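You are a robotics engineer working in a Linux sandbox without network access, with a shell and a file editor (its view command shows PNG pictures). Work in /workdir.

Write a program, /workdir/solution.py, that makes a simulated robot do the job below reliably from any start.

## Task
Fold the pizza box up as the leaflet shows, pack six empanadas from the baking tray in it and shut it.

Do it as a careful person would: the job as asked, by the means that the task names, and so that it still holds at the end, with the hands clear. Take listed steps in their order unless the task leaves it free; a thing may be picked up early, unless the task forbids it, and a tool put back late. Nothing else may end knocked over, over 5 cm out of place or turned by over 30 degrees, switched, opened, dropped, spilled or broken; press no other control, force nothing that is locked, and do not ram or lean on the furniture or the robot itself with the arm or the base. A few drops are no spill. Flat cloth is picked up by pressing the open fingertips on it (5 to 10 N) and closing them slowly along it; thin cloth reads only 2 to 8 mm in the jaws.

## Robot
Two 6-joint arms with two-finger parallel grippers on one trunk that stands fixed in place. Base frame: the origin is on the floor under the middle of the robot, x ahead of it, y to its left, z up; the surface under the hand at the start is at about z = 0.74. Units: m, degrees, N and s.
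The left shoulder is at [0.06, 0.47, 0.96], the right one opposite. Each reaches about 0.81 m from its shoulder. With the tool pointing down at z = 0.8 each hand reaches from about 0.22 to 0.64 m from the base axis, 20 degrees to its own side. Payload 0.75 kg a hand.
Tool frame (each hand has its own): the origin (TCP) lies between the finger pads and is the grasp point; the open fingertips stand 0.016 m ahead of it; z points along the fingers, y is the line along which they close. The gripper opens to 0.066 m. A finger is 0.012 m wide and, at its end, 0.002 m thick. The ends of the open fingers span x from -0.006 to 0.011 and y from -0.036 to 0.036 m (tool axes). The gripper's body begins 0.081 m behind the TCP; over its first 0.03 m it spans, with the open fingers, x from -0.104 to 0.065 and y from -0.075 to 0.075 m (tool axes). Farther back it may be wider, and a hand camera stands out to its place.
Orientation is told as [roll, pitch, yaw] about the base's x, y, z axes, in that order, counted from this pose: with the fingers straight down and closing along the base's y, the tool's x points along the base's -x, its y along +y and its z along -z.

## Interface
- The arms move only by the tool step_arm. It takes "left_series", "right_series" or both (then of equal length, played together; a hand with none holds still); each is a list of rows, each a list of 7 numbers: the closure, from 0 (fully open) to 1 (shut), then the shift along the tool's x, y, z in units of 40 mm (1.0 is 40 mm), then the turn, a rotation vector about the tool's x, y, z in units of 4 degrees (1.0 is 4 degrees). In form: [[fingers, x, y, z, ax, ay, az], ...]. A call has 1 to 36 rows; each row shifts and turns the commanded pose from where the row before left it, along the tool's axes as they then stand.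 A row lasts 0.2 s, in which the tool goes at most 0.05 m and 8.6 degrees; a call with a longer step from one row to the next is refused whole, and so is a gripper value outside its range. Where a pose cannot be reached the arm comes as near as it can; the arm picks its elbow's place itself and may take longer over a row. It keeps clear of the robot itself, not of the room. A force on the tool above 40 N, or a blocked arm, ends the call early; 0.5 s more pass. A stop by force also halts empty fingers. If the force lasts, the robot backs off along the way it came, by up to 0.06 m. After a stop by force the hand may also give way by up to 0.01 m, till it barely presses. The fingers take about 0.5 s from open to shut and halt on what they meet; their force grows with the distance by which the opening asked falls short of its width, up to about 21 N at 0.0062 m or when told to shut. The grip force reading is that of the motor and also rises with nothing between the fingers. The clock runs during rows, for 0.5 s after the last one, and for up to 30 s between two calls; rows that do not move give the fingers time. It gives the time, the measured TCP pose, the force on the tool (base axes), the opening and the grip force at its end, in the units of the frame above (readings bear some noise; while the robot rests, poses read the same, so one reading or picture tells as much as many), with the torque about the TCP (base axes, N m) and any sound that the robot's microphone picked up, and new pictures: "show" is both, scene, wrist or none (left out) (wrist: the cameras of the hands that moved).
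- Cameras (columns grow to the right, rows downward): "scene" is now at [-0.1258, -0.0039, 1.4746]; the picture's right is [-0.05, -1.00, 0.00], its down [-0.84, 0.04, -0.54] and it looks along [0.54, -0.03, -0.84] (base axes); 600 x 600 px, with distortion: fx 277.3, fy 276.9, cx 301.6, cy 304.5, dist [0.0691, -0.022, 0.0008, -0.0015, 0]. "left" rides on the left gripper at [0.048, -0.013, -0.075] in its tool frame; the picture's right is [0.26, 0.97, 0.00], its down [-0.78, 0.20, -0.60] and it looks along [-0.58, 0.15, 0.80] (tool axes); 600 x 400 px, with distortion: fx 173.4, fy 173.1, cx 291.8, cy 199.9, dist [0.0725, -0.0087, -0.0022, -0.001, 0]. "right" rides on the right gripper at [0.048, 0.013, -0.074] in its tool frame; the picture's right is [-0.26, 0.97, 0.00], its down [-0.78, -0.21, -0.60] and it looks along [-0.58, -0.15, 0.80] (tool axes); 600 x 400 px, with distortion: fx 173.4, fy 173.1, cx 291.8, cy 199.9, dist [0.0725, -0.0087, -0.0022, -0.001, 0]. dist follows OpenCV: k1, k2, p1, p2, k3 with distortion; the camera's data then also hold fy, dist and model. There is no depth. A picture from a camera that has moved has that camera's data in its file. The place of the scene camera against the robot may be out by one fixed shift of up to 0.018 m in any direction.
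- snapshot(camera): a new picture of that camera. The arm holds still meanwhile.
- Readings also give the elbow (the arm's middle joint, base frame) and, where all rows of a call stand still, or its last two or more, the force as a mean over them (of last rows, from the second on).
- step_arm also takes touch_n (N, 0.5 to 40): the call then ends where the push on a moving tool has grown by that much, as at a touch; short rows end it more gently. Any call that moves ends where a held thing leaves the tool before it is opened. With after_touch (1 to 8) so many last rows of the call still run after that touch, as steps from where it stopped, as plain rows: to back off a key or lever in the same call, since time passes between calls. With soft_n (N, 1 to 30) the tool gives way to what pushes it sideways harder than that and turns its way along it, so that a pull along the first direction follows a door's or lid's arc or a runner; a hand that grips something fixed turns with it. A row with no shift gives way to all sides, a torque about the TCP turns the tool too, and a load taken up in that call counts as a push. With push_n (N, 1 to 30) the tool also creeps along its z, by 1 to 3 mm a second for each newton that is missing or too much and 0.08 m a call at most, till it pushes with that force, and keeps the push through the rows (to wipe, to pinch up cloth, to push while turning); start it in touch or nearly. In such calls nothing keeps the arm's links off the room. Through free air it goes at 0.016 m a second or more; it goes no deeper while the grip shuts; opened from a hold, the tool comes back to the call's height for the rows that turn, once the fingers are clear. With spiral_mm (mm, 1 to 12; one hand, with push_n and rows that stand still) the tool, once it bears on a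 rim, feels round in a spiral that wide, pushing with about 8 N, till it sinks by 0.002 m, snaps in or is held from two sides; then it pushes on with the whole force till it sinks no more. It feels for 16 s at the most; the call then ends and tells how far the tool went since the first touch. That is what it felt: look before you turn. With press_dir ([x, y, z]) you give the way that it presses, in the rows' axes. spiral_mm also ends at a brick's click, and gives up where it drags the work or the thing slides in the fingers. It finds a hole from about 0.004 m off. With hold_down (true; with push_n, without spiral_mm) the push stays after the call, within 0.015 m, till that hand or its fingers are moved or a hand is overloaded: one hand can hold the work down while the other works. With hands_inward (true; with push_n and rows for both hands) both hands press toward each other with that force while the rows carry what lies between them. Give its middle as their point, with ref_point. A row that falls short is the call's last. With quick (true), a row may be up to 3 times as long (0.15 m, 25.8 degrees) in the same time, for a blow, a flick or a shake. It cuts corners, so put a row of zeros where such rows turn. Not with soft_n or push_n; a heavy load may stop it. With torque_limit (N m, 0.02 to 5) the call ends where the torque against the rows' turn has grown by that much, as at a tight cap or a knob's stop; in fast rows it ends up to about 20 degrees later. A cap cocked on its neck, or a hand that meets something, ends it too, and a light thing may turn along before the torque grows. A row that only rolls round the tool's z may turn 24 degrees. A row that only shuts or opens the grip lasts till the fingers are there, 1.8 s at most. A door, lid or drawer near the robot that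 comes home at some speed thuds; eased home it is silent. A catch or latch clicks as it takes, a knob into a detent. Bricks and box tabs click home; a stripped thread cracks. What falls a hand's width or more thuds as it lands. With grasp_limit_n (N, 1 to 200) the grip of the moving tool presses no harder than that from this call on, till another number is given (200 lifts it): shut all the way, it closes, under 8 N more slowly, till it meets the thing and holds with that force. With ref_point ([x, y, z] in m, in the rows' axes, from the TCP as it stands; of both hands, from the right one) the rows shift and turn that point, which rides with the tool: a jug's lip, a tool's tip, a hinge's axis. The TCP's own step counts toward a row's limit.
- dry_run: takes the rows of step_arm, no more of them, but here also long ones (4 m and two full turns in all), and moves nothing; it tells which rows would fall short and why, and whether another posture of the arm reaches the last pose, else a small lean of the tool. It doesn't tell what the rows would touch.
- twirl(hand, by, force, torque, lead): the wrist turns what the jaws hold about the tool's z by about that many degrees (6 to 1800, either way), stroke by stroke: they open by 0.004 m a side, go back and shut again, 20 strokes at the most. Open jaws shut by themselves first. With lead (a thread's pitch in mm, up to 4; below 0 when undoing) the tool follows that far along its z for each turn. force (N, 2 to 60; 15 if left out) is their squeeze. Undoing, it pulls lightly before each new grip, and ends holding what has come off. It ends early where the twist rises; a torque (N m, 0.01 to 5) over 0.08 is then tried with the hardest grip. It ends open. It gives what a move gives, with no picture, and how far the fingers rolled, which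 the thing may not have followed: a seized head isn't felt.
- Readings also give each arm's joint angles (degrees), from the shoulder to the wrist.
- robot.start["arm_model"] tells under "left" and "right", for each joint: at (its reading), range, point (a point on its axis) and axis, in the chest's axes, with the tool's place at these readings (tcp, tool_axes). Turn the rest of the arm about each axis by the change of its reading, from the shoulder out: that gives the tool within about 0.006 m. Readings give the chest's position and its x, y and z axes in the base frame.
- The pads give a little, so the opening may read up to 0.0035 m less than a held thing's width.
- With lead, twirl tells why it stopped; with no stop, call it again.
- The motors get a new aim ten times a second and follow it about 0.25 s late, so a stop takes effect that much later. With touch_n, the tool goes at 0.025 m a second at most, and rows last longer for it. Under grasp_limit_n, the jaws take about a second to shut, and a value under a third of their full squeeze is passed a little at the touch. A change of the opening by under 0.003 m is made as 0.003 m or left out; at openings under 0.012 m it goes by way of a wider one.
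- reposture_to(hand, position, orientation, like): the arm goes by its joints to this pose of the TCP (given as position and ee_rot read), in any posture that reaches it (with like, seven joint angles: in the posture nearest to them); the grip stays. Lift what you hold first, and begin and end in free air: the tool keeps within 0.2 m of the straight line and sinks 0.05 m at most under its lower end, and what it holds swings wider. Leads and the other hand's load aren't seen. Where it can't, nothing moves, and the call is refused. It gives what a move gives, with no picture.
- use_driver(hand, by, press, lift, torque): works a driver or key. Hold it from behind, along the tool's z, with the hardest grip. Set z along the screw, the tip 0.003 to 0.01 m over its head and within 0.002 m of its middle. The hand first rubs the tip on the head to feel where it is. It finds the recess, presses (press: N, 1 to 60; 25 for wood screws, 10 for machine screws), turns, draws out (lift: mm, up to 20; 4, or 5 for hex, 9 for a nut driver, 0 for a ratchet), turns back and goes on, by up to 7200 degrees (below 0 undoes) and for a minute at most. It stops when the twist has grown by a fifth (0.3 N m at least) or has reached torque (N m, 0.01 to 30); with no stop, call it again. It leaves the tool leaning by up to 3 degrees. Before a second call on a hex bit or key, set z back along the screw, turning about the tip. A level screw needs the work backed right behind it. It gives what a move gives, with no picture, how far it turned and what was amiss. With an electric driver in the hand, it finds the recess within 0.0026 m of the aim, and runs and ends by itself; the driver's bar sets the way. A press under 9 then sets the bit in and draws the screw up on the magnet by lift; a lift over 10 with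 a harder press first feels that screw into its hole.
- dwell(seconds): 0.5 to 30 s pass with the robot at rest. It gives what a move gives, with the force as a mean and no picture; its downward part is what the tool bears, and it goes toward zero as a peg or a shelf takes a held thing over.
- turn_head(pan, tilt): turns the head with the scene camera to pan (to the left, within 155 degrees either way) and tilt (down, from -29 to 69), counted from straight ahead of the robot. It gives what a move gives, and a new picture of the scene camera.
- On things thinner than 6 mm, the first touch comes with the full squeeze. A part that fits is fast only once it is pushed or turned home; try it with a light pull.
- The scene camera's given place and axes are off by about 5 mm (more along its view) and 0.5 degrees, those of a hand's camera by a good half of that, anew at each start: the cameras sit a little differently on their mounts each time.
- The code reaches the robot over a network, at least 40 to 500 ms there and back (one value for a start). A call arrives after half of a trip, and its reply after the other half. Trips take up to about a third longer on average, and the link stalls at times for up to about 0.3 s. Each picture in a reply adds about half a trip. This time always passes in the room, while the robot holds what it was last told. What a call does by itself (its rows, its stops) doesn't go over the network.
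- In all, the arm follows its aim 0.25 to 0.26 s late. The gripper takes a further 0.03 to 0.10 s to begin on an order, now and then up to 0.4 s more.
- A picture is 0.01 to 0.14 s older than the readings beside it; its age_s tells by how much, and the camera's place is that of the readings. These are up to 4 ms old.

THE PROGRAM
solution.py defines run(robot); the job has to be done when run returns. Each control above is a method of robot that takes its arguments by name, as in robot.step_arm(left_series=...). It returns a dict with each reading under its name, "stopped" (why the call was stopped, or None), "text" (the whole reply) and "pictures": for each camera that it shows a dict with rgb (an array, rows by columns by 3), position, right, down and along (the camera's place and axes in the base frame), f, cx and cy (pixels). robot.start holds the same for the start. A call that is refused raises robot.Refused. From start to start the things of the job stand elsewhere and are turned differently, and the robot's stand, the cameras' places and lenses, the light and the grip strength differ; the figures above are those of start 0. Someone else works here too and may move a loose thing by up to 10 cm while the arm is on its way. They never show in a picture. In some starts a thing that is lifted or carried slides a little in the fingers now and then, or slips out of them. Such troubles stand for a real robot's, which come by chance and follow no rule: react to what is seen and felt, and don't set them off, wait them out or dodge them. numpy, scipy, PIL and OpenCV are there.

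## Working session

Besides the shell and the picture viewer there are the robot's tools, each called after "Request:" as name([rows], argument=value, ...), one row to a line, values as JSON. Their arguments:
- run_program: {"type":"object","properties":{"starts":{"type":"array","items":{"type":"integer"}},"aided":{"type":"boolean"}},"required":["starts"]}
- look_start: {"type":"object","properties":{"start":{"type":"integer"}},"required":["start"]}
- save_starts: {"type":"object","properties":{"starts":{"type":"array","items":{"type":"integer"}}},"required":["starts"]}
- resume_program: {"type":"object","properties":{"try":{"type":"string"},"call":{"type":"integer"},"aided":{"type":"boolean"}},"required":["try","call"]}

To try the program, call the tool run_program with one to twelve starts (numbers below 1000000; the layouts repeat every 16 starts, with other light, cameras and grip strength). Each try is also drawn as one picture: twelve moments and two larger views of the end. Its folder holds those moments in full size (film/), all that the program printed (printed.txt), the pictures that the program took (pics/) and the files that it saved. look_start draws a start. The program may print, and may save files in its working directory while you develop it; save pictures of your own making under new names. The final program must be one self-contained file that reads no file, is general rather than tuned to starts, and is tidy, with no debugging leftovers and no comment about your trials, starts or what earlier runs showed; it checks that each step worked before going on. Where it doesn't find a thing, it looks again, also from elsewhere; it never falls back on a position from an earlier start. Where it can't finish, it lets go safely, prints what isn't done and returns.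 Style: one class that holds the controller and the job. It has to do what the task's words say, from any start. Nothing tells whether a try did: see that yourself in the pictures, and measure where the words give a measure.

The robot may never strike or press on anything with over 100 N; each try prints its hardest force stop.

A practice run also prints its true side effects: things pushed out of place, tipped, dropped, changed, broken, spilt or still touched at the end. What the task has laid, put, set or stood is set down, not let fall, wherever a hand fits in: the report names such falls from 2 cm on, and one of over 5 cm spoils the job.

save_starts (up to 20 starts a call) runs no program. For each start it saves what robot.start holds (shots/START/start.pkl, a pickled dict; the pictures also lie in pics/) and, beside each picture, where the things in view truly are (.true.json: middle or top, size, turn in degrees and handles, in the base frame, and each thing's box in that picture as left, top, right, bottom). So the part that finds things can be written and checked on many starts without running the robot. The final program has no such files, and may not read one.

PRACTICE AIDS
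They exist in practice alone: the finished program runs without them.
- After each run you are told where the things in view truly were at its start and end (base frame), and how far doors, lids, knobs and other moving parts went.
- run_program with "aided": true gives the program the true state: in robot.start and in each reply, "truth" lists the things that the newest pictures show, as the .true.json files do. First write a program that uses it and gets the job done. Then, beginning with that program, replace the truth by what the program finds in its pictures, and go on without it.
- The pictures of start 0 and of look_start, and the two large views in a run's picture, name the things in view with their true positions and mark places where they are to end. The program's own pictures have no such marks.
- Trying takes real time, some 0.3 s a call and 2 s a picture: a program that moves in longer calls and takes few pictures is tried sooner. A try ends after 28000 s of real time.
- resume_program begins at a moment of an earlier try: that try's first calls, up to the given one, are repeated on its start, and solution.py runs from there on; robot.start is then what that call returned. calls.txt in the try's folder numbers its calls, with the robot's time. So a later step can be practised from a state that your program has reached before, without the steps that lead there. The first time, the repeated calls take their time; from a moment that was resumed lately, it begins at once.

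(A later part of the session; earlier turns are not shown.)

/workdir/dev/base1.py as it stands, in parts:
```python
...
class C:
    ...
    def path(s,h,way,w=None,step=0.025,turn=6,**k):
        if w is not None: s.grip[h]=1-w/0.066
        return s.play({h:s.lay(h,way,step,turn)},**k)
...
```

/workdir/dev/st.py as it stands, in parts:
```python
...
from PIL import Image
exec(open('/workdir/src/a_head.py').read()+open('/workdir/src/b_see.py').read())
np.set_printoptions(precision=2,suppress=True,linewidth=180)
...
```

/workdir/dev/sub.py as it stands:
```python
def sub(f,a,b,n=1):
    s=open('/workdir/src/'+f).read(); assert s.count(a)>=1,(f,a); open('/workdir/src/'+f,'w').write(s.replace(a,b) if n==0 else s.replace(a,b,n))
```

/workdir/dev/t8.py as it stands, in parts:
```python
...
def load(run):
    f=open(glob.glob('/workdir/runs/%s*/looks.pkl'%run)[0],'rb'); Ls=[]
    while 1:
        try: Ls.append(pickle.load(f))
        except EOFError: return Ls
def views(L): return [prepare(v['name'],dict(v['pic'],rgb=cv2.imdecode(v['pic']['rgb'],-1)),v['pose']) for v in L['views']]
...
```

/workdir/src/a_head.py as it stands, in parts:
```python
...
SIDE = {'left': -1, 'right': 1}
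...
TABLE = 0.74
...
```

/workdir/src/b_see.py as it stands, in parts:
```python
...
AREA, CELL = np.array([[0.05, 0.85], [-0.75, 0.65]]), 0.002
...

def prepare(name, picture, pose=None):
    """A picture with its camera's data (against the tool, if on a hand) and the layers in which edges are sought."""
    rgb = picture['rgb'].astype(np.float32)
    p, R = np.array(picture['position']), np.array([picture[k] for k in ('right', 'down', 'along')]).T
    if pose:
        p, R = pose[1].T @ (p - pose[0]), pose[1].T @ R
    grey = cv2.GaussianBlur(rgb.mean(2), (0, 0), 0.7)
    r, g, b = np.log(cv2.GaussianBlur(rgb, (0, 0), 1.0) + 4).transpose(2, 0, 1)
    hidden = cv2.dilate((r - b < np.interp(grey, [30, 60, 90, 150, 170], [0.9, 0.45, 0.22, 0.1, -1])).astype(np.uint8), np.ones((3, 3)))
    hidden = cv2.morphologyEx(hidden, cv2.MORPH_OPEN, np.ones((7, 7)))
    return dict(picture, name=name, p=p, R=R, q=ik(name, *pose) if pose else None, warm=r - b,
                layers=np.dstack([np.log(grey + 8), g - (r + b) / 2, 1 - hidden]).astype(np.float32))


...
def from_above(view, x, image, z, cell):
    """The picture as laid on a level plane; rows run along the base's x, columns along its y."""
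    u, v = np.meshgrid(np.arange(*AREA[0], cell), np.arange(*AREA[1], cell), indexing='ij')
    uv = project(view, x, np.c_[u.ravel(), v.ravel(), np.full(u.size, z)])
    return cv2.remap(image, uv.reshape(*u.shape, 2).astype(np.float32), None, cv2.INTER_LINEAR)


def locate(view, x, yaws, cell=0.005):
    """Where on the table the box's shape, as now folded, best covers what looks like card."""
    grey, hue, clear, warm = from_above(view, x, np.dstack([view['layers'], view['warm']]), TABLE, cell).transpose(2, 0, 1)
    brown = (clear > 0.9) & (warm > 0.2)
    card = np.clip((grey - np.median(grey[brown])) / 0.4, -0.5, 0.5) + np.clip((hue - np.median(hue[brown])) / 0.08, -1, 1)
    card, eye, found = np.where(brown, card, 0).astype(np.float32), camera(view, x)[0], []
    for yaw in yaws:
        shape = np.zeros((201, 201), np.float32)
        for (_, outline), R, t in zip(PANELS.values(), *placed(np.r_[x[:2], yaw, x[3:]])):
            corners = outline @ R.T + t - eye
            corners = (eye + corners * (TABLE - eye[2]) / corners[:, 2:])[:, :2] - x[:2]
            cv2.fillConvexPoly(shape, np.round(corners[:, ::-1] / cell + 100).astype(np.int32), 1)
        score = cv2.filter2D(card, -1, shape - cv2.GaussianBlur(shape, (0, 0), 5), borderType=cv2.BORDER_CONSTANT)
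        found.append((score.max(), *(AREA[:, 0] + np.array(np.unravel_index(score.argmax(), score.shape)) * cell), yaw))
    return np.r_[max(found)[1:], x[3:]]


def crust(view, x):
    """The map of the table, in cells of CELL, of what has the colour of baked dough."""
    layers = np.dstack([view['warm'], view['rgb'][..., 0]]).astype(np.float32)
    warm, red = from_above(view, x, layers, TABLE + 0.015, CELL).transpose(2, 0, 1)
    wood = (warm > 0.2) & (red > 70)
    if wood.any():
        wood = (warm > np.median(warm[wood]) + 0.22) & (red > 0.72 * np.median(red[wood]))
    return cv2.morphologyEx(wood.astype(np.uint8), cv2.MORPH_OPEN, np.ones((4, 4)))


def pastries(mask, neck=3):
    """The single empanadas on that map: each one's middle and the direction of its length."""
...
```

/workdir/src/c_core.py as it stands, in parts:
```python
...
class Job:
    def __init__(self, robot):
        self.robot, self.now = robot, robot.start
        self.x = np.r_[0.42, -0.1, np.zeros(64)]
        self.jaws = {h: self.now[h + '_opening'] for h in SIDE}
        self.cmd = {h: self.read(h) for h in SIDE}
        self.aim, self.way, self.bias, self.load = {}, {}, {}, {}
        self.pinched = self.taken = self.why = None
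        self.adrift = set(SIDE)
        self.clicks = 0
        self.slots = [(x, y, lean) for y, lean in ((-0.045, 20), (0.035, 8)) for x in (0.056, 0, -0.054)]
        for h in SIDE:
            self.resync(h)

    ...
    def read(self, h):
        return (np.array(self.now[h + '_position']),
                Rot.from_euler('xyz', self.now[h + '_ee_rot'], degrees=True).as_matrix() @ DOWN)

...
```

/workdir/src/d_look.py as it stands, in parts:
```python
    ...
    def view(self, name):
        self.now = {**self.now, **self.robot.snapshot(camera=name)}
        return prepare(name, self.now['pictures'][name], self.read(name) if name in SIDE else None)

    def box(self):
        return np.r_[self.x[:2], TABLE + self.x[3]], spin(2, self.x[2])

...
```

```bash
cd /workdir && ls runs/086_start89/pics | tail -30; cat dev/t8.py; cat dev/mont.py
```

```text
903_scene.json
903_scene.png
904_right.json
904_right.png
916_right.json
916_right.png
922_scene.json
922_scene.png
923_right.json
923_right.png
936_right.json
936_right.png
942_scene.json
942_scene.png
943_right.json
943_right.png
955_right.json
955_right.png
961_scene.json
961_scene.png
962_right.json
962_right.png
975_right.json
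975_right.png
981_scene.json
981_scene.png
982_right.json
982_right.png
993_right.json
993_right.png
import glob,sys,pickle
exec(''.join(open(f).read() for f in sorted(glob.glob('/workdir/src/[ab]_*.py'))))
def load(run):
    f=open(glob.glob('/workdir/runs/%s*/looks.pkl'%run)[0],'rb'); Ls=[]
    while 1:
        try: Ls.append(pickle.load(f))
        except EOFError: return Ls
def views(L): return [prepare(v['name'],dict(v['pic'],rgb=cv2.imdecode(v['pic']['rgb'],-1)),v['pose']) for v in L['views']]
if __name__=='__main__':
    from PIL import Image
    rows=[]
    for run,k in (('078_start42',66),('078_start42',67),('078_start44',75),('078_start44',76)):
        L=load(run)[k]; row=[]
        for v in views(L):
            im=v['rgb'] if v['name']!='scene' else cv2.resize(v['rgb'][230:360,180:375],(600,400),interpolation=cv2.INTER_CUBIC)
            row.append(cv2.resize(im,(450,300)))
        rows.append(np.hstack(row))
    Image.fromarray(np.vstack([np.hstack(rows[:2])[:,:1800],np.hstack(rows[2:])])).save('/workdir/pics/a.png')
import sys,glob
from PIL import Image,ImageDraw
# usage: mont.py rundir cam idxs [crop l,t,r,b] [scale] [cols]
d,cam=sys.argv[1:3]
fs=sorted(glob.glob(f'/workdir/runs/{d}/pics/*{cam}.png'))
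idx=eval('list(range(len(fs)))['+sys.argv[3]+']') if ':' in sys.argv[3] else [int(x) for x in sys.argv[3].split(',')]
crop=eval(sys.argv[4]) if len(sys.argv)>4 and sys.argv[4]!='-' else None
sc=float(sys.argv[5]) if len(sys.argv)>5 else 1
cols=int(sys.argv[6]) if len(sys.argv)>6 else 3
ims=[]
for i in idx:
    im=Image.open(fs[i])
    if 'scene' not in fs[i]: im=im.rotate(180)
    if crop: im=im.crop(crop)
    im=im.resize((int(im.width*sc),int(im.height*sc)),Image.LANCZOS)
    ImageDraw.Draw(im).text((3,3),f'{i} '+fs[i].split('/')[-1][:-4],fill=(255,0,0)); ims.append(im)
w,h=max(i.width for i in ims),max(i.height for i in ims)
W=Image.new('RGB',(w*min(cols,len(ims)),h*((len(ims)+cols-1)//cols)))
for k,im in enumerate(ims): W.paste(im,((k%cols)*w,(k//cols)*h))
W.save('/workdir/pics/a.png'); print(len(fs),W.size)
```

```bash
cd /workdir && ls runs/086_start89/pics/*left.png | sed 's/.*\///' | sort -n | tail -40 | tr '\n' ' '; python3 - <<'P'
import glob
from PIL import Image
fs=sorted(glob.glob('/workdir/runs/086_start89/pics/*left.png'),key=lambda f:int(f.split('/')[-1].split('_')[0]))
sc=sorted(glob.glob('/workdir/runs/086_start89/pics/*scene.png'),key=lambda f:int(f.split('/')[-1].split('_')[0]))
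W=Image.new('RGB',(1200,800))
for k,f in enumerate(fs[-3:]): W.paste(Image.open(f).rotate(180),((k%2)*600,(k//2)*400))
W.paste(Image.open(sc[-1]).crop((60,200,360,400)).resize((600,400)),(600,400))
W.save('/workdir/pics/a.png'); print(fs[-3:])
P
```

```text
1498_left.png 1505_left.png 1509_left.png 1522_left.png 1526_left.png 1533_left.png 1537_left.png 1544_left.png 1548_left.png 1555_left.png 1559_left.png 1566_left.png 1570_left.png 1577_left.png 1581_left.png 1588_left.png 1592_left.png 1599_left.png 1603_left.png 1610_left.png 1614_left.png 1621_left.png 1625_left.png 1632_left.png 1636_left.png 1643_left.png 1650_left.png 1654_left.png 1661_left.png 1668_left.png 1672_left.png 1679_left.png 1683_left.png 1690_left.png 1694_left.png 1701_left.png 1708_left.png 1712_left.png 1719_left.png 1723_left.png ['/workdir/runs/086_start89/pics/1712_left.png', '/workdir/runs/086_start89/pics/1719_left.png', '/workdir/runs/086_start89/pics/1723_left.png']
```

View /workdir/pics/a.png

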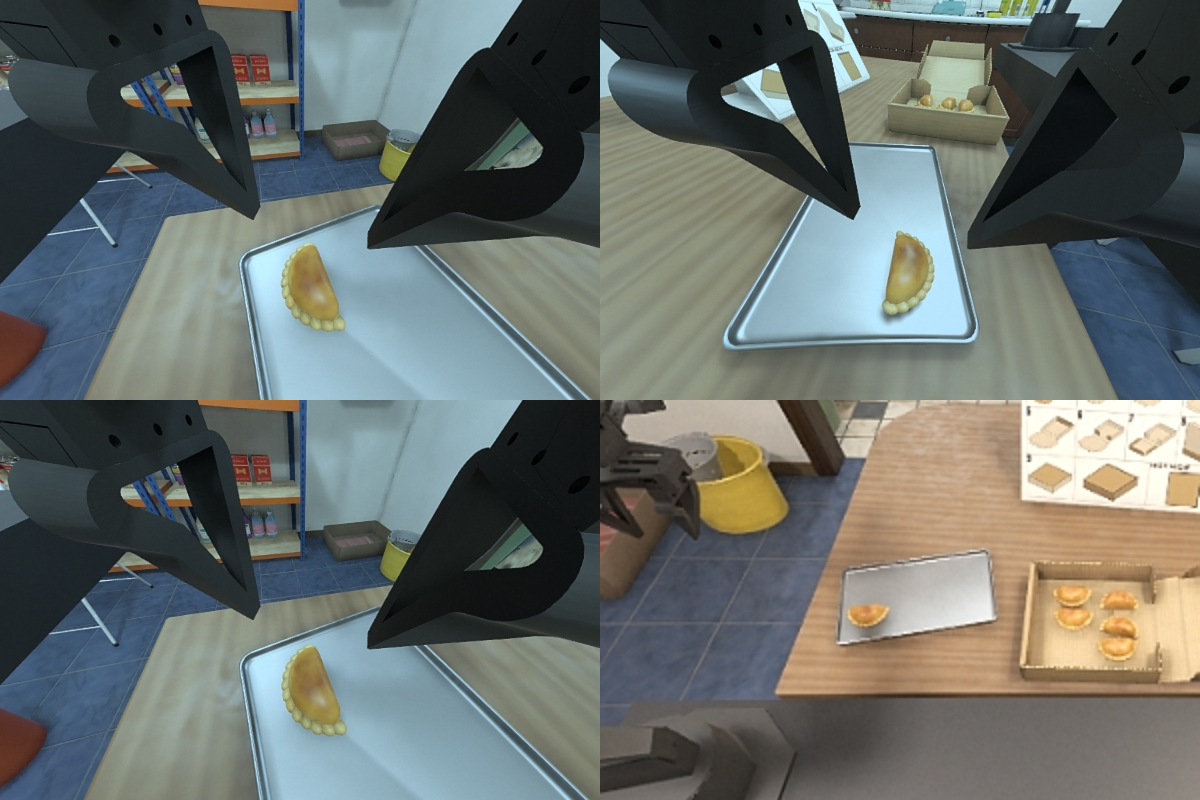

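```bash
cd /workdir && cat > dev/t12.py <<'P'
exec(open('/workdir/dev/t8.py').read().split("if __name__")[0])
import json
from PIL import Image
def pv(f):
    j=json.load(open(f[:-4]+'.json')); j['rgb']=np.array(Image.open(f).convert('RGB')); return prepare('left',j)
if __name__=='__main__':
    x=np.r_[0.42,-0.1,np.zeros(64)]; out=[]
    for n in (1708,1712,1719,1723):
        v=pv('/workdir/runs/086_start89/pics/%d_left.png'%n); m=crust(v,x)
        print(n,v['position'],[(p.round(3),u.round(2)) for p,u in pastries(m)])
        im=from_above(v,x,v['rgb'],TABLE+0.015,CELL)
        layers=np.dstack([v['warm'],v['rgb'][...,0]]).astype(np.float32)
        warm,red=from_above(v,x,layers,TABLE+0.015,CELL).transpose(2,0,1); wood=(warm>0.2)&(red>70); print(np.median(warm[wood]),np.median(red[wood]),wood.sum())
        out.append(np.vstack([im[100:260,480:660],np.dstack([m*255]*3)[100:260,480:660]]))
    Image.fromarray(cv2.resize(np.hstack(out),None,fx=2,fy=2)).save('/workdir/pics/a.png')
P
python3 dev/t12.py
```

```text
1708 [0.3681, 0.4417, 0.9035] [(array([ 0.423, -0.088,  0.74 ]), array([ 0.17, -0.99,  0.  ])), (array([0.37 , 0.384, 0.74 ]), array([0.46, 0.89, 0.  ])), (array([ 0.357, -0.088,  0.74 ]), array([0.12, 0.99, 0.  ]))]
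0.23201606 127.523926 24796
1712 [0.3596, 0.3286, 0.904] []
0.65284663 130.88672 1827
1719 [0.3675, 0.4412, 0.9028] [(array([ 0.423, -0.085,  0.74 ]), array([ 0.17, -0.99,  0.  ])), (array([0.369, 0.385, 0.74 ]), array([0.42, 0.91, 0.  ])), (array([ 0.357, -0.086,  0.74 ]), array([0.09, 1.  , 0.  ])), (array([ 0.313, -0.073,  0.74 ]), array([0.37, 0.93, 0.  ]))]
0.23387247 116.03125 23587
1723 [0.3596, 0.3307, 0.9039] []
0.6552092 126.43945 1742
```

View /workdir/pics/a.png

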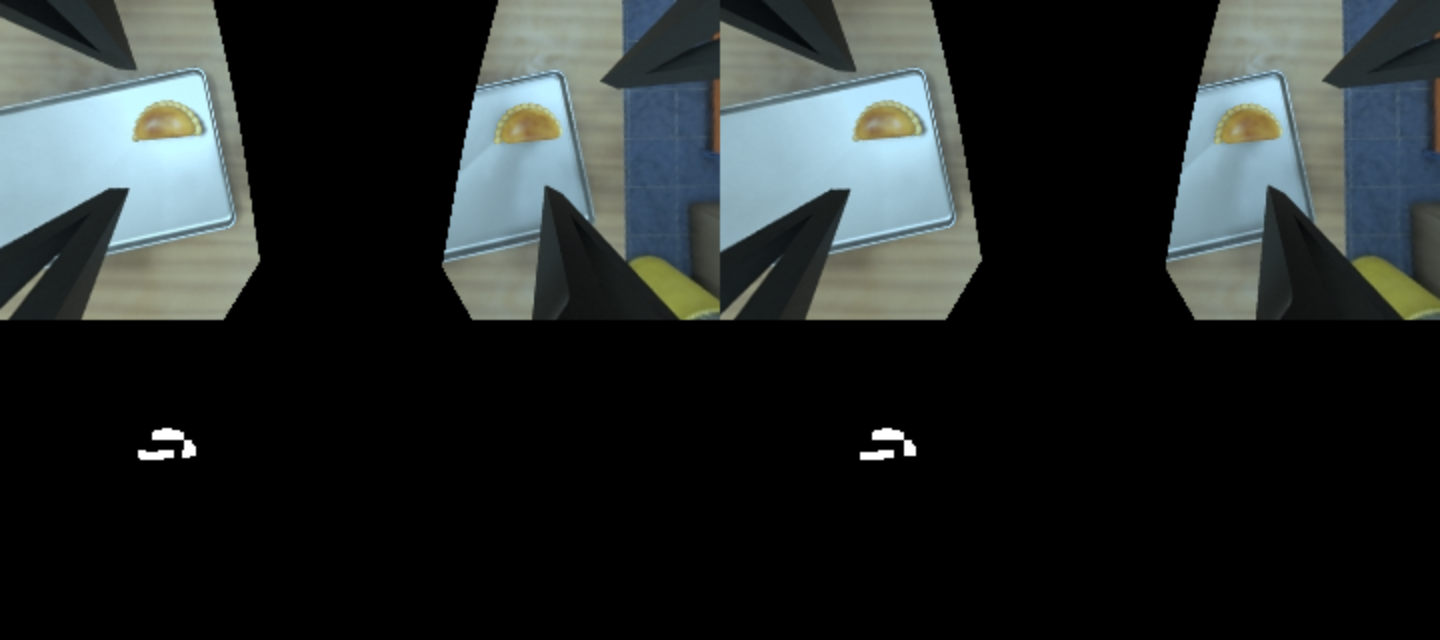

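```bash
cd /workdir && cat > dev/t13.py <<'P'
exec(open('/workdir/dev/t12.py').read().split("if __name__=='__main__':\n    x=np.r_")[0])
import os
data=[]
for d in sorted(glob.glob('/workdir/runs/08[3-6]_*')):
    if not os.path.exists(d+'/states.json'): continue
    st=json.load(open(d+'/states.json'))
    if '7' not in st: continue
    Ls=load(d.split('/')[-1]); t7=st['7']['time']
    calls={int(l.split()[0].rstrip(':')):float(l.split()[1]) for l in open(d+'/calls.txt') if l.split()[0].rstrip(':').isdigit()}
    L=[L for L in Ls if L['time']>t7]
    if not L: continue
    # card colour per camera from early looks
    card={}
    for K in Ls:
        if K['time']>st['3']['time']: break
        for v in views(K):
            w=from_above(v,K['x'],np.dstack([v['warm'],v['layers'][...,2],v['rgb'][...,0]]).astype(np.float32),TABLE,CELL)
            c=((K['x'][:2]-AREA[:,0])/CELL).astype(int); p=w[c[0]-40:c[0]+40,c[1]-40:c[1]+40].reshape(-1,3); p=p[p[:,2]>60]
            if len(p)>2000: card.setdefault(v['name'],[]).append(np.median(p[:,0]))
    E=[t for t in L[0]['views'][0]['truth'] if t['name']=='empanada']
    fs=[f for f in glob.glob(d+'/pics/*left.png') if calls.get(int(f.split('/')[-1].split('_')[0]),0)>t7]
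    fs=sorted(fs,key=lambda f:int(f.split('/')[-1].split('_')[0]))
    fs=[f for f in fs if json.load(open(f[:-4]+'.json'))['position'][1]>0.12][:16]
    data.append(dict(run=d,card=card,E=E,fs=fs,x=L[0]['x'],gauge=L[0]['gauge'],scene=[(K['views'][0],K['x']) for K in L[:8]]))
    print(d[-11:],{k:(np.percentile(v,[10,50,90]).round(2)) for k,v in card.items()},len(E),len(fs),flush=True)
pickle.dump(data,open('/workdir/dev/emp.pkl','wb'))
P
head -3 runs/086_start89/calls.txt | cut -c1-150; time python3 dev/t13.py
```

```text
1 0.8 s reposture_to
2 2.4 s step_arm
3 3.2 s reposture_to
085_start64 {'scene': array([0.41, 0.46, 0.48]), 'right': array([0.4 , 0.42, 0.48]), 'left': array([0.48, 0.5 , 0.51])} 6 5
085_start66 {'scene': array([0.38, 0.43, 0.45]), 'right': array([0.37, 0.39, 0.43]), 'left': array([0.42, 0.43, 0.44])} 6 7
085_start68 {'scene': array([0.29, 0.32, 0.33]), 'right': array([0.29, 0.3 , 0.33]), 'left': array([0.31, 0.31, 0.32])} 6 7
085_start69 {'scene': array([0.36, 0.39, 0.41]), 'right': array([0.41, 0.42, 0.44]), 'left': array([0.39, 0.4 , 0.4 ])} 6 8
085_start72 {'scene': array([0.33, 0.37, 0.38]), 'right': array([0.38, 0.4 , 0.43]), 'left': array([0.42, 0.43, 0.43])} 6 7
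085_start74 {'scene': array([0.38, 0.41, 0.43]), 'right': array([0.24, 0.26, 0.29]), 'left': array([0.36, 0.37, 0.37])} 6 7
085_start78 {'scene': array([0.34, 0.38, 0.39]), 'right': array([0.34, 0.36, 0.38]), 'left': array([0.44, 0.44, 0.45])} 6 8
085_start79 {'scene': array([0.41, 0.43, 0.44]), 'right': array([0.42, 0.44, 0.45]), 'left': array([0.46, 0.46, 0.49])} 6 7
086_start70 {'scene': array([0.58, 0.62, 0.65]), 'right': array([0.51, 0.53, 0.58]), 'left': array([0.5 , 0.52, 0.52])} 6 13
086_start76 {'scene': array([0.41, 0.45, 0.47]), 'right': array([0.41, 0.43, 0.47]), 'left': array([0.43, 0.43, 0.43])} 6 16
086_start80 {'scene': array([0.3 , 0.33, 0.35]), 'right': array([0.36, 0.37, 0.39]), 'left': array([0.39, 0.4 , 0.42])} 6 15
086_start82 {'scene': array([0.44, 0.47, 0.48]), 'right': array([0.57, 0.59, 0.61]), 'left': array([0.45, 0.45, 0.46])} 6 16
086_start87 {'scene': array([0.43, 0.47, 0.49]), 'right': array([0.43, 0.47, 0.49]), 'left': array([0.53, 0.53, 0.54])} 6 16
086_start89 {'scene': array([0.36, 0.42, 0.43]), 'right': array([0.35, 0.37, 0.41]), 'left': array([0.08, 0.08, 0.09])} 6 16
086_start93 {'scene': array([0.37, 0.4 , 0.41]), 'right': array([0.32, 0.34, 0.35]), 'left': array([0.24, 0.25, 0.27])} 6 13
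real	0m29.932s
user	0m48.710s
sys	0m2.352s
```

```bash
cd /workdir && ls shots | tr '\n' ' '; cat > dev/t14.py <<'P'
exec(open('/workdir/dev/t12.py').read().split("if __name__=='__main__':\n    x=np.r_")[0])
data=pickle.load(open('/workdir/dev/emp.pkl','rb'))
def maps(v,x): return from_above(v,x,np.dstack([v['warm'],v['rgb'][...,0],v['layers'][...,1],v['rgb'].mean(2)]).astype(np.float32),TABLE+0.015,CELL)
def patch(m,p,r):
    c=((np.array(p[:2])-AREA[:,0])/CELL).astype(int); return m[c[0]-r:c[0]+r+1,c[1]-r:c[1]+r+1].reshape(-1,m.shape[2])
tiles=[]
for D in data:
    cs,cl=np.median(D['card']['scene']),np.median(D['card']['left'])
    vs,x=D['scene'][0]; v=prepare('scene',dict(vs['pic'],rgb=cv2.imdecode(vs['pic']['rgb'],-1))); m=maps(v,x)
    e=np.vstack([patch(m,np.array(E['centre'][:2])+D['gauge'],4) for E in D['E']]); wood=patch(m,(0.55,0.05),12); card=patch(m,x[:2],25)
    s='%s scene emp%s wood %.2f/%.0f card %.2f/%.0f'%(D['run'][-11:],(np.percentile(e[:,0],[5,50,95])-cs).round(2),np.median(wood[:,0])-cs,np.median(wood[:,1]),np.median(card[:,0])-cs,np.median(card[:,1]))
    v=pv(D['fs'][0]); x0=np.r_[0.42,-0.1,np.zeros(64)]; m=maps(v,x0)
    E=min(D['E'],key=lambda E:np.linalg.norm(np.array(E['centre'][:2])-[0.06,0.47])); e=patch(m,E['centre'],4)
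    allw=m[(m[...,1]>70)]
    print(s,'| left emp',(np.percentile(e[:,0],[5,50,95])-cl).round(2),'red %.0f'%np.median(e[:,1]),'all',(np.percentile(allw[:,0],[25,50,75,90,97])-cl).round(2))
    c=((np.array(E['centre'][:2])-AREA[:,0])/CELL).astype(int); sl=np.s_[c[0]-50:c[0]+50,c[1]-70:c[1]+50]
    tiles.append(np.vstack([from_above(v,x0,v['rgb'],TABLE+0.015,CELL)[sl],cv2.applyColorMap(np.clip((m[...,0][sl]-cl+0.2)*255/0.8,0,255).astype(np.uint8),cv2.COLORMAP_JET)[...,::-1]]))
tiles+=[tiles[0]*0]*(16-len(tiles))
Image.fromarray(cv2.resize(np.vstack([np.hstack(tiles[:8]),np.hstack(tiles[8:])]),None,fx=1.6,fy=1.6)).save('/workdir/pics/a.png')
P
python3 dev/t14.py
```

```text
0 1 10 11 12 13 14 15 2 3 4 5 6 7 8 9 085_start64 scene emp[0.38 0.5  0.6 ] wood 0.08/174 card -0.04/229 | left emp [0.18 0.6  0.84] red 194 all [-0.31 -0.07  0.03  0.09  0.49]
085_start66 scene emp[0.34 0.49 0.59] wood 0.06/189 card -0.03/246 | left emp [0.46 0.56 0.66] red 198 all [-0.24 -0.11 -0.    0.07  0.49]
085_start68 scene emp[0.29 0.46 0.54] wood 0.07/153 card -0.02/218 | left emp [0.23 0.51 0.59] red 179 all [-0.04  0.    0.05  0.13  0.17]
085_start69 scene emp[0.37 0.51 0.59] wood 0.06/136 card -0.02/189 | left emp [0.28 0.58 0.68] red 213 all [-0.34 -0.22 -0.01  0.04  0.51]
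085_start72 scene emp[0.39 0.47 0.55] wood 0.03/160 card -0.03/214 | left emp [0.42 0.53 0.66] red 182 all [-0.23 -0.14 -0.03  0.05  0.42]
085_start74 scene emp[0.34 0.45 0.59] wood 0.02/150 card -0.03/207 | left emp [0.38 0.66 0.8 ] red 120 all [-0.25 -0.11 -0.03  0.08  0.31]
085_start78 scene emp[0.23 0.42 0.53] wood 0.04/169 card -0.03/223 | left emp [-0.01  0.36  0.56] red 219 all [-0.06  0.    0.09  0.15  0.23]
085_start79 scene emp[0.38 0.46 0.52] wood 0.07/148 card -0.02/208 | left emp [0.5 0.7 0.8] red 120 all [-0.34 -0.18 -0.    0.06  0.46]
086_start70 scene emp[0.38 0.47 0.56] wood 0.11/178 card -0.04/239 | left emp [0.29 0.48 0.56] red 238 all [-0.26 -0.13 -0.02  0.05  0.31]
086_start76 scene emp[0.34 0.48 0.6 ] wood 0.06/170 card -0.04/226 | left emp [-0.4   0.31  0.73] red 143 all [-0.24 -0.07  0.    0.08  0.41]
086_start80 scene emp[0.39 0.46 0.52] wood 0.05/153 card -0.02/207 | left emp [-0.41  0.48  0.68] red 158 all [-0.34 -0.14 -0.02  0.05  0.47]
086_start82 scene emp[0.4  0.49 0.59] wood 0.05/138 card -0.02/190 | left emp [0.41 0.58 0.7 ] red 183 all [-0.25 -0.1  -0.02  0.04  0.47]
086_start87 scene emp[0.33 0.44 0.57] wood 0.01/167 card -0.04/222 | left emp [0.25 0.61 0.76] red 171 all [-0.26 -0.14 -0.04  0.03  0.39]
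086_start89 scene emp[0.28 0.43 0.56] wood 0.09/193 card -0.05/250 | left emp [0.14 0.55 0.68] red 141 all [-0.07  0.03  0.08  0.15  0.18]
086_start93 scene emp[0.36 0.45 0.55] wood 0.07/152 card -0.03/222 | left emp [0.38 0.57 0.68] red 115 all [-0.3  -0.22 -0.04  0.06  0.37]
```

View /workdir/pics/a.png

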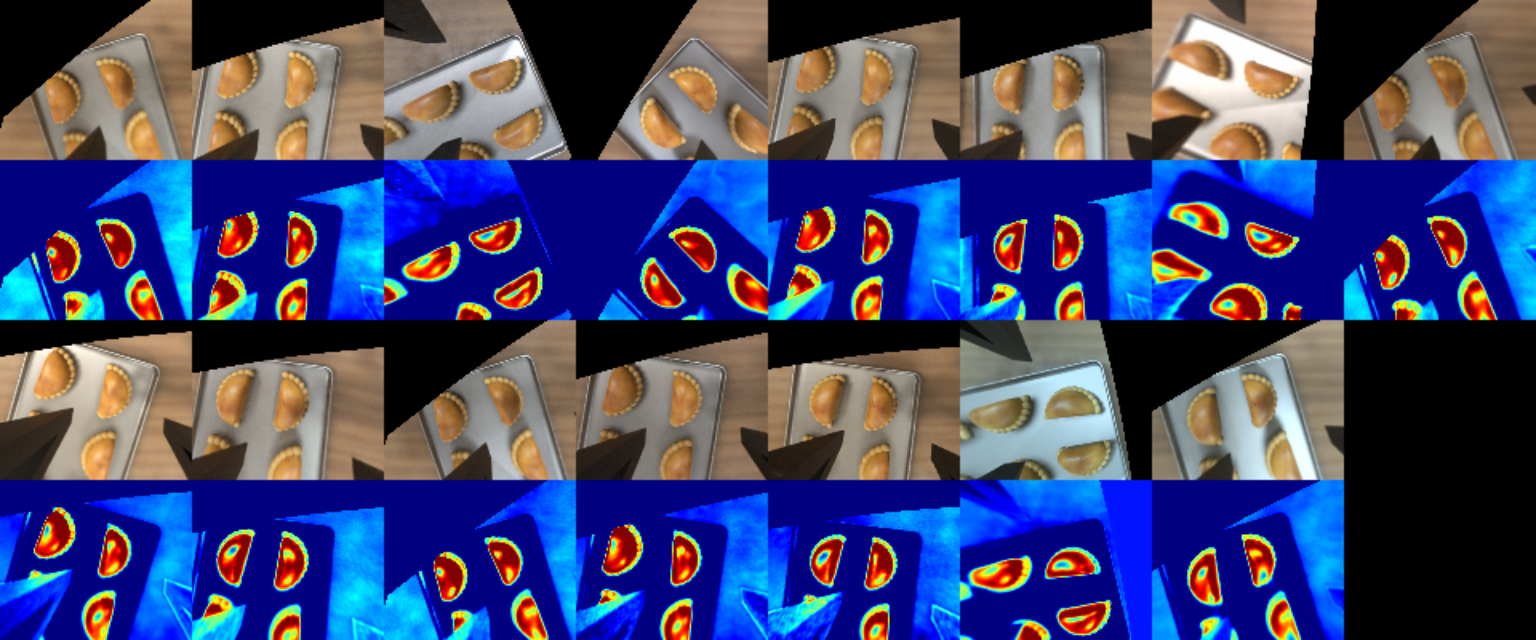

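```bash
cd /workdir && mkdir -p bak_086 && cp src/* bak_086/ && python3 - <<'P'
import sys; sys.path.insert(0,'dev')
from sub import sub
sub('src/b_see.py','''def prepare(name, picture, pose=None):
    """A picture with its camera's data (against the tool, if on a hand) and the layers in which edges are sought."""
    rgb = picture['rgb'].astype(np.float32)
''','''def prepare(name, picture, pose=None, cast=0.0):
    """A picture with its camera's data (against the tool, if on a hand) and the layers in which edges are sought."""
    rgb = (picture['rgb'] * np.exp([-cast / 2, 0, cast / 2])).astype(np.float32)
''')
sub('src/b_see.py','''def locate(view''','''def colour_cast(view, x):
    """How much warmer than they are a camera shows the card and the wood around the box."""
    layers = np.dstack([view['warm'], view['rgb'].mean(2)]).astype(np.float32)
    i, j = ((x[:2] - AREA[:, 0]) / 0.01).astype(int)
    warm, grey = from_above(view, x, layers, TABLE, 0.01)[max(0, i - 10):i + 10, max(0, j - 30):j + 15].transpose(2, 0, 1)
    return np.median(warm[grey >= 0.7 * np.percentile(grey, 90)]) - 0.43


def locate(view''')
sub('src/b_see.py','''        wood = (warm > np.median(warm[wood]) + 0.22) & (red > 0.72 * np.median(red[wood]))
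    return cv2.morphologyEx(wood.astype(np.uint8), cv2.MORPH_OPEN, np.ones((4, 4)))
''','''        wood = (warm > min(0.55, np.median(warm[wood])) + 0.21) & (red > 0.72 * np.median(red[wood]))
    mask = wood.astype(np.uint8)
    gleams = [c for c in cv2.findContours(mask, cv2.RETR_LIST, cv2.CHAIN_APPROX_NONE)[0]
              if cv2.contourArea(c) * CELL ** 2 < 0.0008]
    for outline in gleams:
        cv2.drawContours(mask, [outline], 0, 1, -1)
    return cv2.morphologyEx(mask, cv2.MORPH_OPEN, np.ones((4, 4)))
''')
sub('src/d_look.py','''        return prepare(name, self.now['pictures'][name], self.read(name) if name in SIDE else None)
''','''        shot = name, self.now['pictures'][name], self.read(name) if name in SIDE else None
        if name not in self.cast:
            self.cast[name] = colour_cast(prepare(*shot), self.x)
        return prepare(*shot, self.cast[name])
''')
sub('src/c_core.py','self.aim, self.way, self.bias, self.load = {}, {}, {}, {}','self.aim, self.way, self.bias, self.load, self.cast = {}, {}, {}, {}, {}')
P
cat > dev/t15.py <<'P'
exec(open('/workdir/dev/t12.py').read().split("if __name__=='__main__':\n    x=np.r_")[0])
old={}; exec(''.join(open(f).read() for f in sorted(glob.glob('/workdir/bak_086/[ab]_*.py'))),old)
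data=pickle.load(open('/workdir/dev/emp.pkl','rb'))
def raw(f):
    j=json.load(open(f[:-4]+'.json')); j['rgb']=np.array(Image.open(f).convert('RGB')); return j
x0=np.r_[0.42,-0.1,np.zeros(64)]
for D in data:
    first={n:sorted(glob.glob(D['run']+'/pics/*_%s.png'%n),key=lambda f:int(f.split('/')[-1].split('_')[0])) for n in ('scene','left','right')}
    x=x0.copy(); x[:3]=json.load(open(D['run']+'/states.json'))['0']['x'][:3]
    cast={n:colour_cast(prepare(n,raw([f for f in fs if not f.split('/')[-1].startswith('000')][0])),x0 if n=='scene' else x) for n,fs in first.items()}
    s='%s '%D['run'][-11:]+' '.join('%s %.2f/%.2f'%(n[0],cast[n],np.median(D['card'][n])-0.43) for n in cast)
    for G,c in ((old,()),(globals(),(None,cast['left']))):
        errs=[]
        for f in D['fs']:
            j=raw(f); v=G['prepare']('left',j,*c); P=G['pastries'](G['crust'](v,x0)); aim=np.array(j['position'])+np.array(j['along'])*0.1
            ms=[]
            for p,u in P:
                E=min(D['E'],key=lambda E:np.linalg.norm(E['centre'][:2]-p[:2])); d=np.linalg.norm(E['centre'][:2]-p[:2])
                if d<0.03 and np.linalg.norm(p[:2]-aim[:2])<0.06: ms.append(abs((np.degrees(np.arctan2(u[1],u[0]))-E['yaw']+90)%180-90))
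            errs.append(max(ms) if ms else -1)
        s+=' | miss %d worst %s'%(errs.count(-1),np.sort(errs)[-3:].round())
    for G,c in ((old,()),(globals(),(None,cast['scene']))):
        s+=' | '
        for vs,x in D['scene']:
            v=G['prepare']('scene',dict(vs['pic'],rgb=cv2.imdecode(vs['pic']['rgb'],-1)),*c); m=G['crust'](v,x); P=G['pastries'](m)
            s+='%d'%len(P)
        dough=(np.argwhere(m)*CELL+AREA[:,0]-x[:2]); s+=' %.1f'%((abs(dough)<0.1).all(1).sum()*CELL**2/0.00207)
    print(s,flush=True)
P
time python3 dev/t15.py
```

```text
Traceback (most recent call last):
  File "<stdin>", line 3, in <module>
  File "/workdir/dev/sub.py", line 2, in sub
    s=open('/workdir/src/'+f).read(); assert s.count(a)>=1,(f,a); open('/workdir/src/'+f,'w').write(s.replace(a,b) if n==0 else s.replace(a,b,n))
      ~~~~^^^^^^^^^^^^^^^^^^^
FileNotFoundError: [Errno 2] No such file or directory: '/workdir/src/src/b_see.py'
Traceback (most recent call last):
  File "/workdir/dev/t15.py", line 10, in <module>
    cast={n:colour_cast(prepare(n,raw([f for f in fs if not f.split('/')[-1].startswith('000')][0])),x0 if n=='scene' else x) for n,fs in first.items()}
            ^^^^^^^^^^^
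NameError: name 'colour_cast' is not defined

real	0m0.556s
user	0m0.485s
sys	0m0.112s
```

```bash
cd /workdir && python3 - <<'P'
import sys; sys.path.insert(0,'dev')
from sub import sub
sub('b_see.py','''def prepare(name, picture, pose=None):
    """A picture with its camera's data (against the tool, if on a hand) and the layers in which edges are sought."""
    rgb = picture['rgb'].astype(np.float32)
''','''def prepare(name, picture, pose=None, cast=0.0):
    """A picture with its camera's data (against the tool, if on a hand) and the layers in which edges are sought."""
    rgb = (picture['rgb'] * np.exp([-cast / 2, 0, cast / 2])).astype(np.float32)
''')
sub('b_see.py','''def locate(view''','''def colour_cast(view, x):
    """How much warmer than they are a camera shows the card and the wood around the box."""
    layers = np.dstack([view['warm'], view['rgb'].mean(2)]).astype(np.float32)
    i, j = ((x[:2] - AREA[:, 0]) / 0.01).astype(int)
    warm, grey = from_above(view, x, layers, TABLE, 0.01)[max(0, i - 10):i + 10, max(0, j - 30):j + 15].transpose(2, 0, 1)
    return np.median(warm[grey >= 0.7 * np.percentile(grey, 90)]) - 0.43


def locate(view''')
sub('b_see.py','''        wood = (warm > np.median(warm[wood]) + 0.22) & (red > 0.72 * np.median(red[wood]))
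    return cv2.morphologyEx(wood.astype(np.uint8), cv2.MORPH_OPEN, np.ones((4, 4)))
''','''        wood = (warm > min(0.55, np.median(warm[wood])) + 0.21) & (red > 0.72 * np.median(red[wood]))
    mask = wood.astype(np.uint8)
    gleams = [c for c in cv2.findContours(mask, cv2.RETR_LIST, cv2.CHAIN_APPROX_NONE)[0]
              if cv2.contourArea(c) * CELL ** 2 < 0.0008]
    for outline in gleams:
        cv2.drawContours(mask, [outline], 0, 1, -1)
    return cv2.morphologyEx(mask, cv2.MORPH_OPEN, np.ones((4, 4)))
''')
sub('d_look.py','''        return prepare(name, self.now['pictures'][name], self.read(name) if name in SIDE else None)
''','''        shot = name, self.now['pictures'][name], self.read(name) if name in SIDE else None
        if name not in self.cast:
            self.cast[name] = colour_cast(prepare(*shot), self.x)
        return prepare(*shot, self.cast[name])
''')
sub('c_core.py','self.aim, self.way, self.bias, self.load = {}, {}, {}, {}','self.aim, self.way, self.bias, self.load, self.cast = {}, {}, {}, {}, {}')
P
time python3 dev/t15.py
```

```text
085_start64 s -0.02/0.03 l -0.02/0.07 r -0.06/-0.01 | miss 0 worst [1. 2. 3.] | miss 0 worst [2. 3. 4.] | 66363616 2.6 | 66263626 2.8
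085_start66 s -0.04/-0.00 l -0.04/-0.00 r -0.06/-0.04 | miss 1 worst [6. 6. 7.] | miss 1 worst [6. 6. 8.] | 63636266 3.1 | 63636266 3.3
085_start68 s -0.14/-0.11 l -0.17/-0.12 r -0.14/-0.13 | miss 1 worst [4. 5. 7.] | miss 1 worst [6. 7. 8.] | 64656365 2.8 | 64656365 2.9
085_start69 s -0.07/-0.04 l -0.10/-0.03 r -0.02/-0.01 | miss 1 worst [ 2.  3. 16.] | miss 1 worst [ 2.  5. 15.] | 64646242 0.7 | 64646342 0.8
085_start72 s -0.09/-0.06 l -0.07/-0.00 r -0.06/-0.03 | miss 1 worst [3. 4. 5.] | miss 1 worst [3. 4. 6.] | 65636066 3.1 | 65636166 3.2
085_start74 s -0.06/-0.02 l -0.13/-0.06 r -0.19/-0.17 | miss 1 worst [ 4.  9. 11.] | miss 1 worst [ 3.  3. 11.] | 66646466 3.2 | 66646566 3.4
085_start78 s -0.09/-0.05 l -0.07/0.01 r -0.10/-0.07 | miss 2 worst [ 3.  8. 16.] | miss 2 worst [2. 3. 6.] | 65646565 3.1 | 65646554 3.2
085_start79 s -0.02/0.00 l -0.02/0.03 r -0.00/0.01 | miss 1 worst [2. 6. 6.] | miss 1 worst [2. 3. 6.] | 63626166 3.1 | 63626265 3.2
086_start70 s 0.15/0.19 l -0.17/0.09 r 0.09/0.10 | miss 1 worst [4. 4. 5.] | miss 1 worst [2. 3. 4.] | 76667568 4.0 | 66646165 3.1
086_start76 s -0.02/0.02 l -0.10/0.00 r -0.02/-0.00 | miss 4 worst [ 9. 14. 16.] | miss 4 worst [8. 8. 9.] | 65646366 3.2 | 65646365 3.3
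086_start80 s -0.12/-0.10 l -0.10/-0.03 r -0.07/-0.06 | miss 1 worst [ 6.  8. 25.] | miss 1 worst [4. 4. 4.] | 63626042 3.2 | 63626042 3.3
086_start82 s 0.01/0.04 l -0.03/0.02 r 0.15/0.16 | miss 4 worst [5. 5. 5.] | miss 4 worst [6. 7. 7.] | 63616044 3.3 | 63616044 3.4
086_start87 s -0.00/0.04 l 0.03/0.10 r -0.01/0.04 | miss 2 worst [12. 16. 20.] | miss 2 worst [10. 17. 20.] | 66646636 3.1 | 66646636 3.3
086_start89 s -0.05/-0.01 l -0.38/-0.35 r -0.07/-0.06 | miss 2 worst [16. 20. 25.] | miss 1 worst [ 9. 11. 12.] | 66565624 2.6 | 66565634 2.8
086_start93 s -0.05/-0.03 l -0.24/-0.18 r -0.11/-0.09 | miss 1 worst [11. 12. 14.] | miss 1 worst [3. 3. 3.] | 64624246 3.0 | 64624244 3.2
real	0m29.565s
user	0m54.422s
sys	0m2.717s
```

```bash
cd /workdir && cat > dev/t16.py <<'P'
exec(open('/workdir/dev/t15.py').read().split("for D in data")[0])
for D in data[8:]+data[:3]:
    x=x0.copy(); x[:3]=json.load(open(D['run']+'/states.json'))['0']['x'][:3]
    for n in ('left','right'):
        fs=sorted([f for f in glob.glob(D['run']+'/pics/*_%s.png'%n) if not f.split('/')[-1].startswith('000')],key=lambda f:int(f.split('/')[-1].split('_')[0]))[:9]
        s=''
        for f in fs:
            view=prepare(n,raw(f)); layers = np.dstack([view['warm'], view['rgb'].mean(2)]).astype(np.float32)
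            i, j = ((x[:2] - AREA[:, 0]) / 0.01).astype(int)
            warm, grey = from_above(view, x, layers, TABLE, 0.01)[max(0, i - 10):i + 10, max(0, j - 30):j + 15].transpose(2, 0, 1)
            s+=' %.2f(%d)'%(colour_cast(view,x),(grey>70).sum())
        print(D['run'][-11:],n[0],'%.2f'%(np.median(D['card'][n])-0.43),s)
P
python3 dev/t16.py
```

```text
086_start70 l 0.09  -0.17(900) -0.01(873) 0.03(514) 0.03(552) 0.00(251) 0.02(900) 0.03(874) 0.01(759) 0.02(715)
086_start70 r 0.10  0.09(698) 0.08(808) 0.07(803) 0.07(674) 0.08(496) 0.10(789) 0.11(139) 0.08(550) 0.08(736)
086_start76 l 0.00  -0.10(900) -0.05(761) -0.05(636) -0.05(482) -0.05(164) -0.05(868) -0.05(870) -0.05(664) -0.06(697)
086_start76 r -0.00  -0.02(692) -0.02(750) -0.03(883) -0.03(679) -0.02(452) -0.01(801) 0.01(98) -0.02(548) -0.03(686)
086_start80 l -0.03  -0.10(900) -0.06(774) -0.06(515) -0.07(543) -0.08(153) -0.07(900) -0.06(836) -0.07(726) -0.07(715)
086_start80 r -0.06  -0.07(700) -0.06(712) -0.08(833) -0.08(651) -0.06(506) -0.06(773) -0.04(130) -0.07(499) -0.08(716)
086_start82 l 0.02  -0.03(899) -0.01(735) -0.01(554) -0.01(543) -0.02(196) -0.02(899) -0.01(847) -0.02(805) -0.02(742)
086_start82 r 0.16  0.15(689) 0.16(780) 0.14(820) 0.14(693) 0.15(461) 0.16(789) 0.17(132) 0.15(525) 0.14(742)
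086_start87 l 0.10  0.03(836) 0.06(851) 0.05(621) 0.05(475) 0.03(124) 0.05(851) 0.05(812) 0.05(654) 0.06(710)
086_start87 r 0.04  -0.01(686) -0.00(762) -0.01(834) -0.01(686) -0.01(479) 0.00(801) 0.02(122) -0.01(504) -0.01(754)
086_start89 l -0.35  -0.38(900) -0.40(839) -0.40(600) -0.41(524) -0.42(261) -0.41(900) -0.40(871) -0.41(719) -0.41(678)
086_start89 r -0.06  -0.07(652) -0.08(760) -0.09(892) -0.10(677) -0.07(486) -0.06(804) -0.04(118) -0.08(547) -0.03(759)
086_start93 l -0.18  -0.24(900) -0.21(830) -0.21(588) -0.22(556) -0.23(235) -0.22(900) -0.21(873) -0.22(791) -0.23(721)
086_start93 r -0.09  -0.11(664) -0.10(723) -0.12(813) -0.12(690) -0.11(443) -0.10(798) -0.09(141) -0.11(545) -0.12(732)
085_start64 l 0.07  -0.02(900) 0.01(861) 0.02(515) 0.01(563) 0.00(184) 0.00(900) 0.02(873) -0.02(716) 0.00(655)
085_start64 r -0.01  -0.06(667) -0.02(729) -0.05(843) -0.08(652) -0.04(534) -0.01(795) -0.00(129) -0.03(513) -0.03(719)
085_start66 l -0.00  -0.04(900) -0.05(854) -0.05(574) -0.05(559) -0.06(261) -0.06(900) -0.05(842) -0.06(805) -0.06(742)
085_start66 r -0.04  -0.06(665) -0.06(781) -0.07(843) -0.07(689) -0.06(465) -0.05(778) -0.04(128) -0.06(544) -0.07(730)
085_start68 l -0.12  -0.17(900) -0.15(743) -0.14(601) -0.15(510) -0.16(149) -0.15(897) -0.15(854) -0.15(738) -0.16(714)
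085_start68 r -0.13  -0.14(689) -0.14(724) -0.15(860) -0.15(673) -0.14(476) -0.13(775) -0.11(130) -0.14(492) -0.14(742)
```

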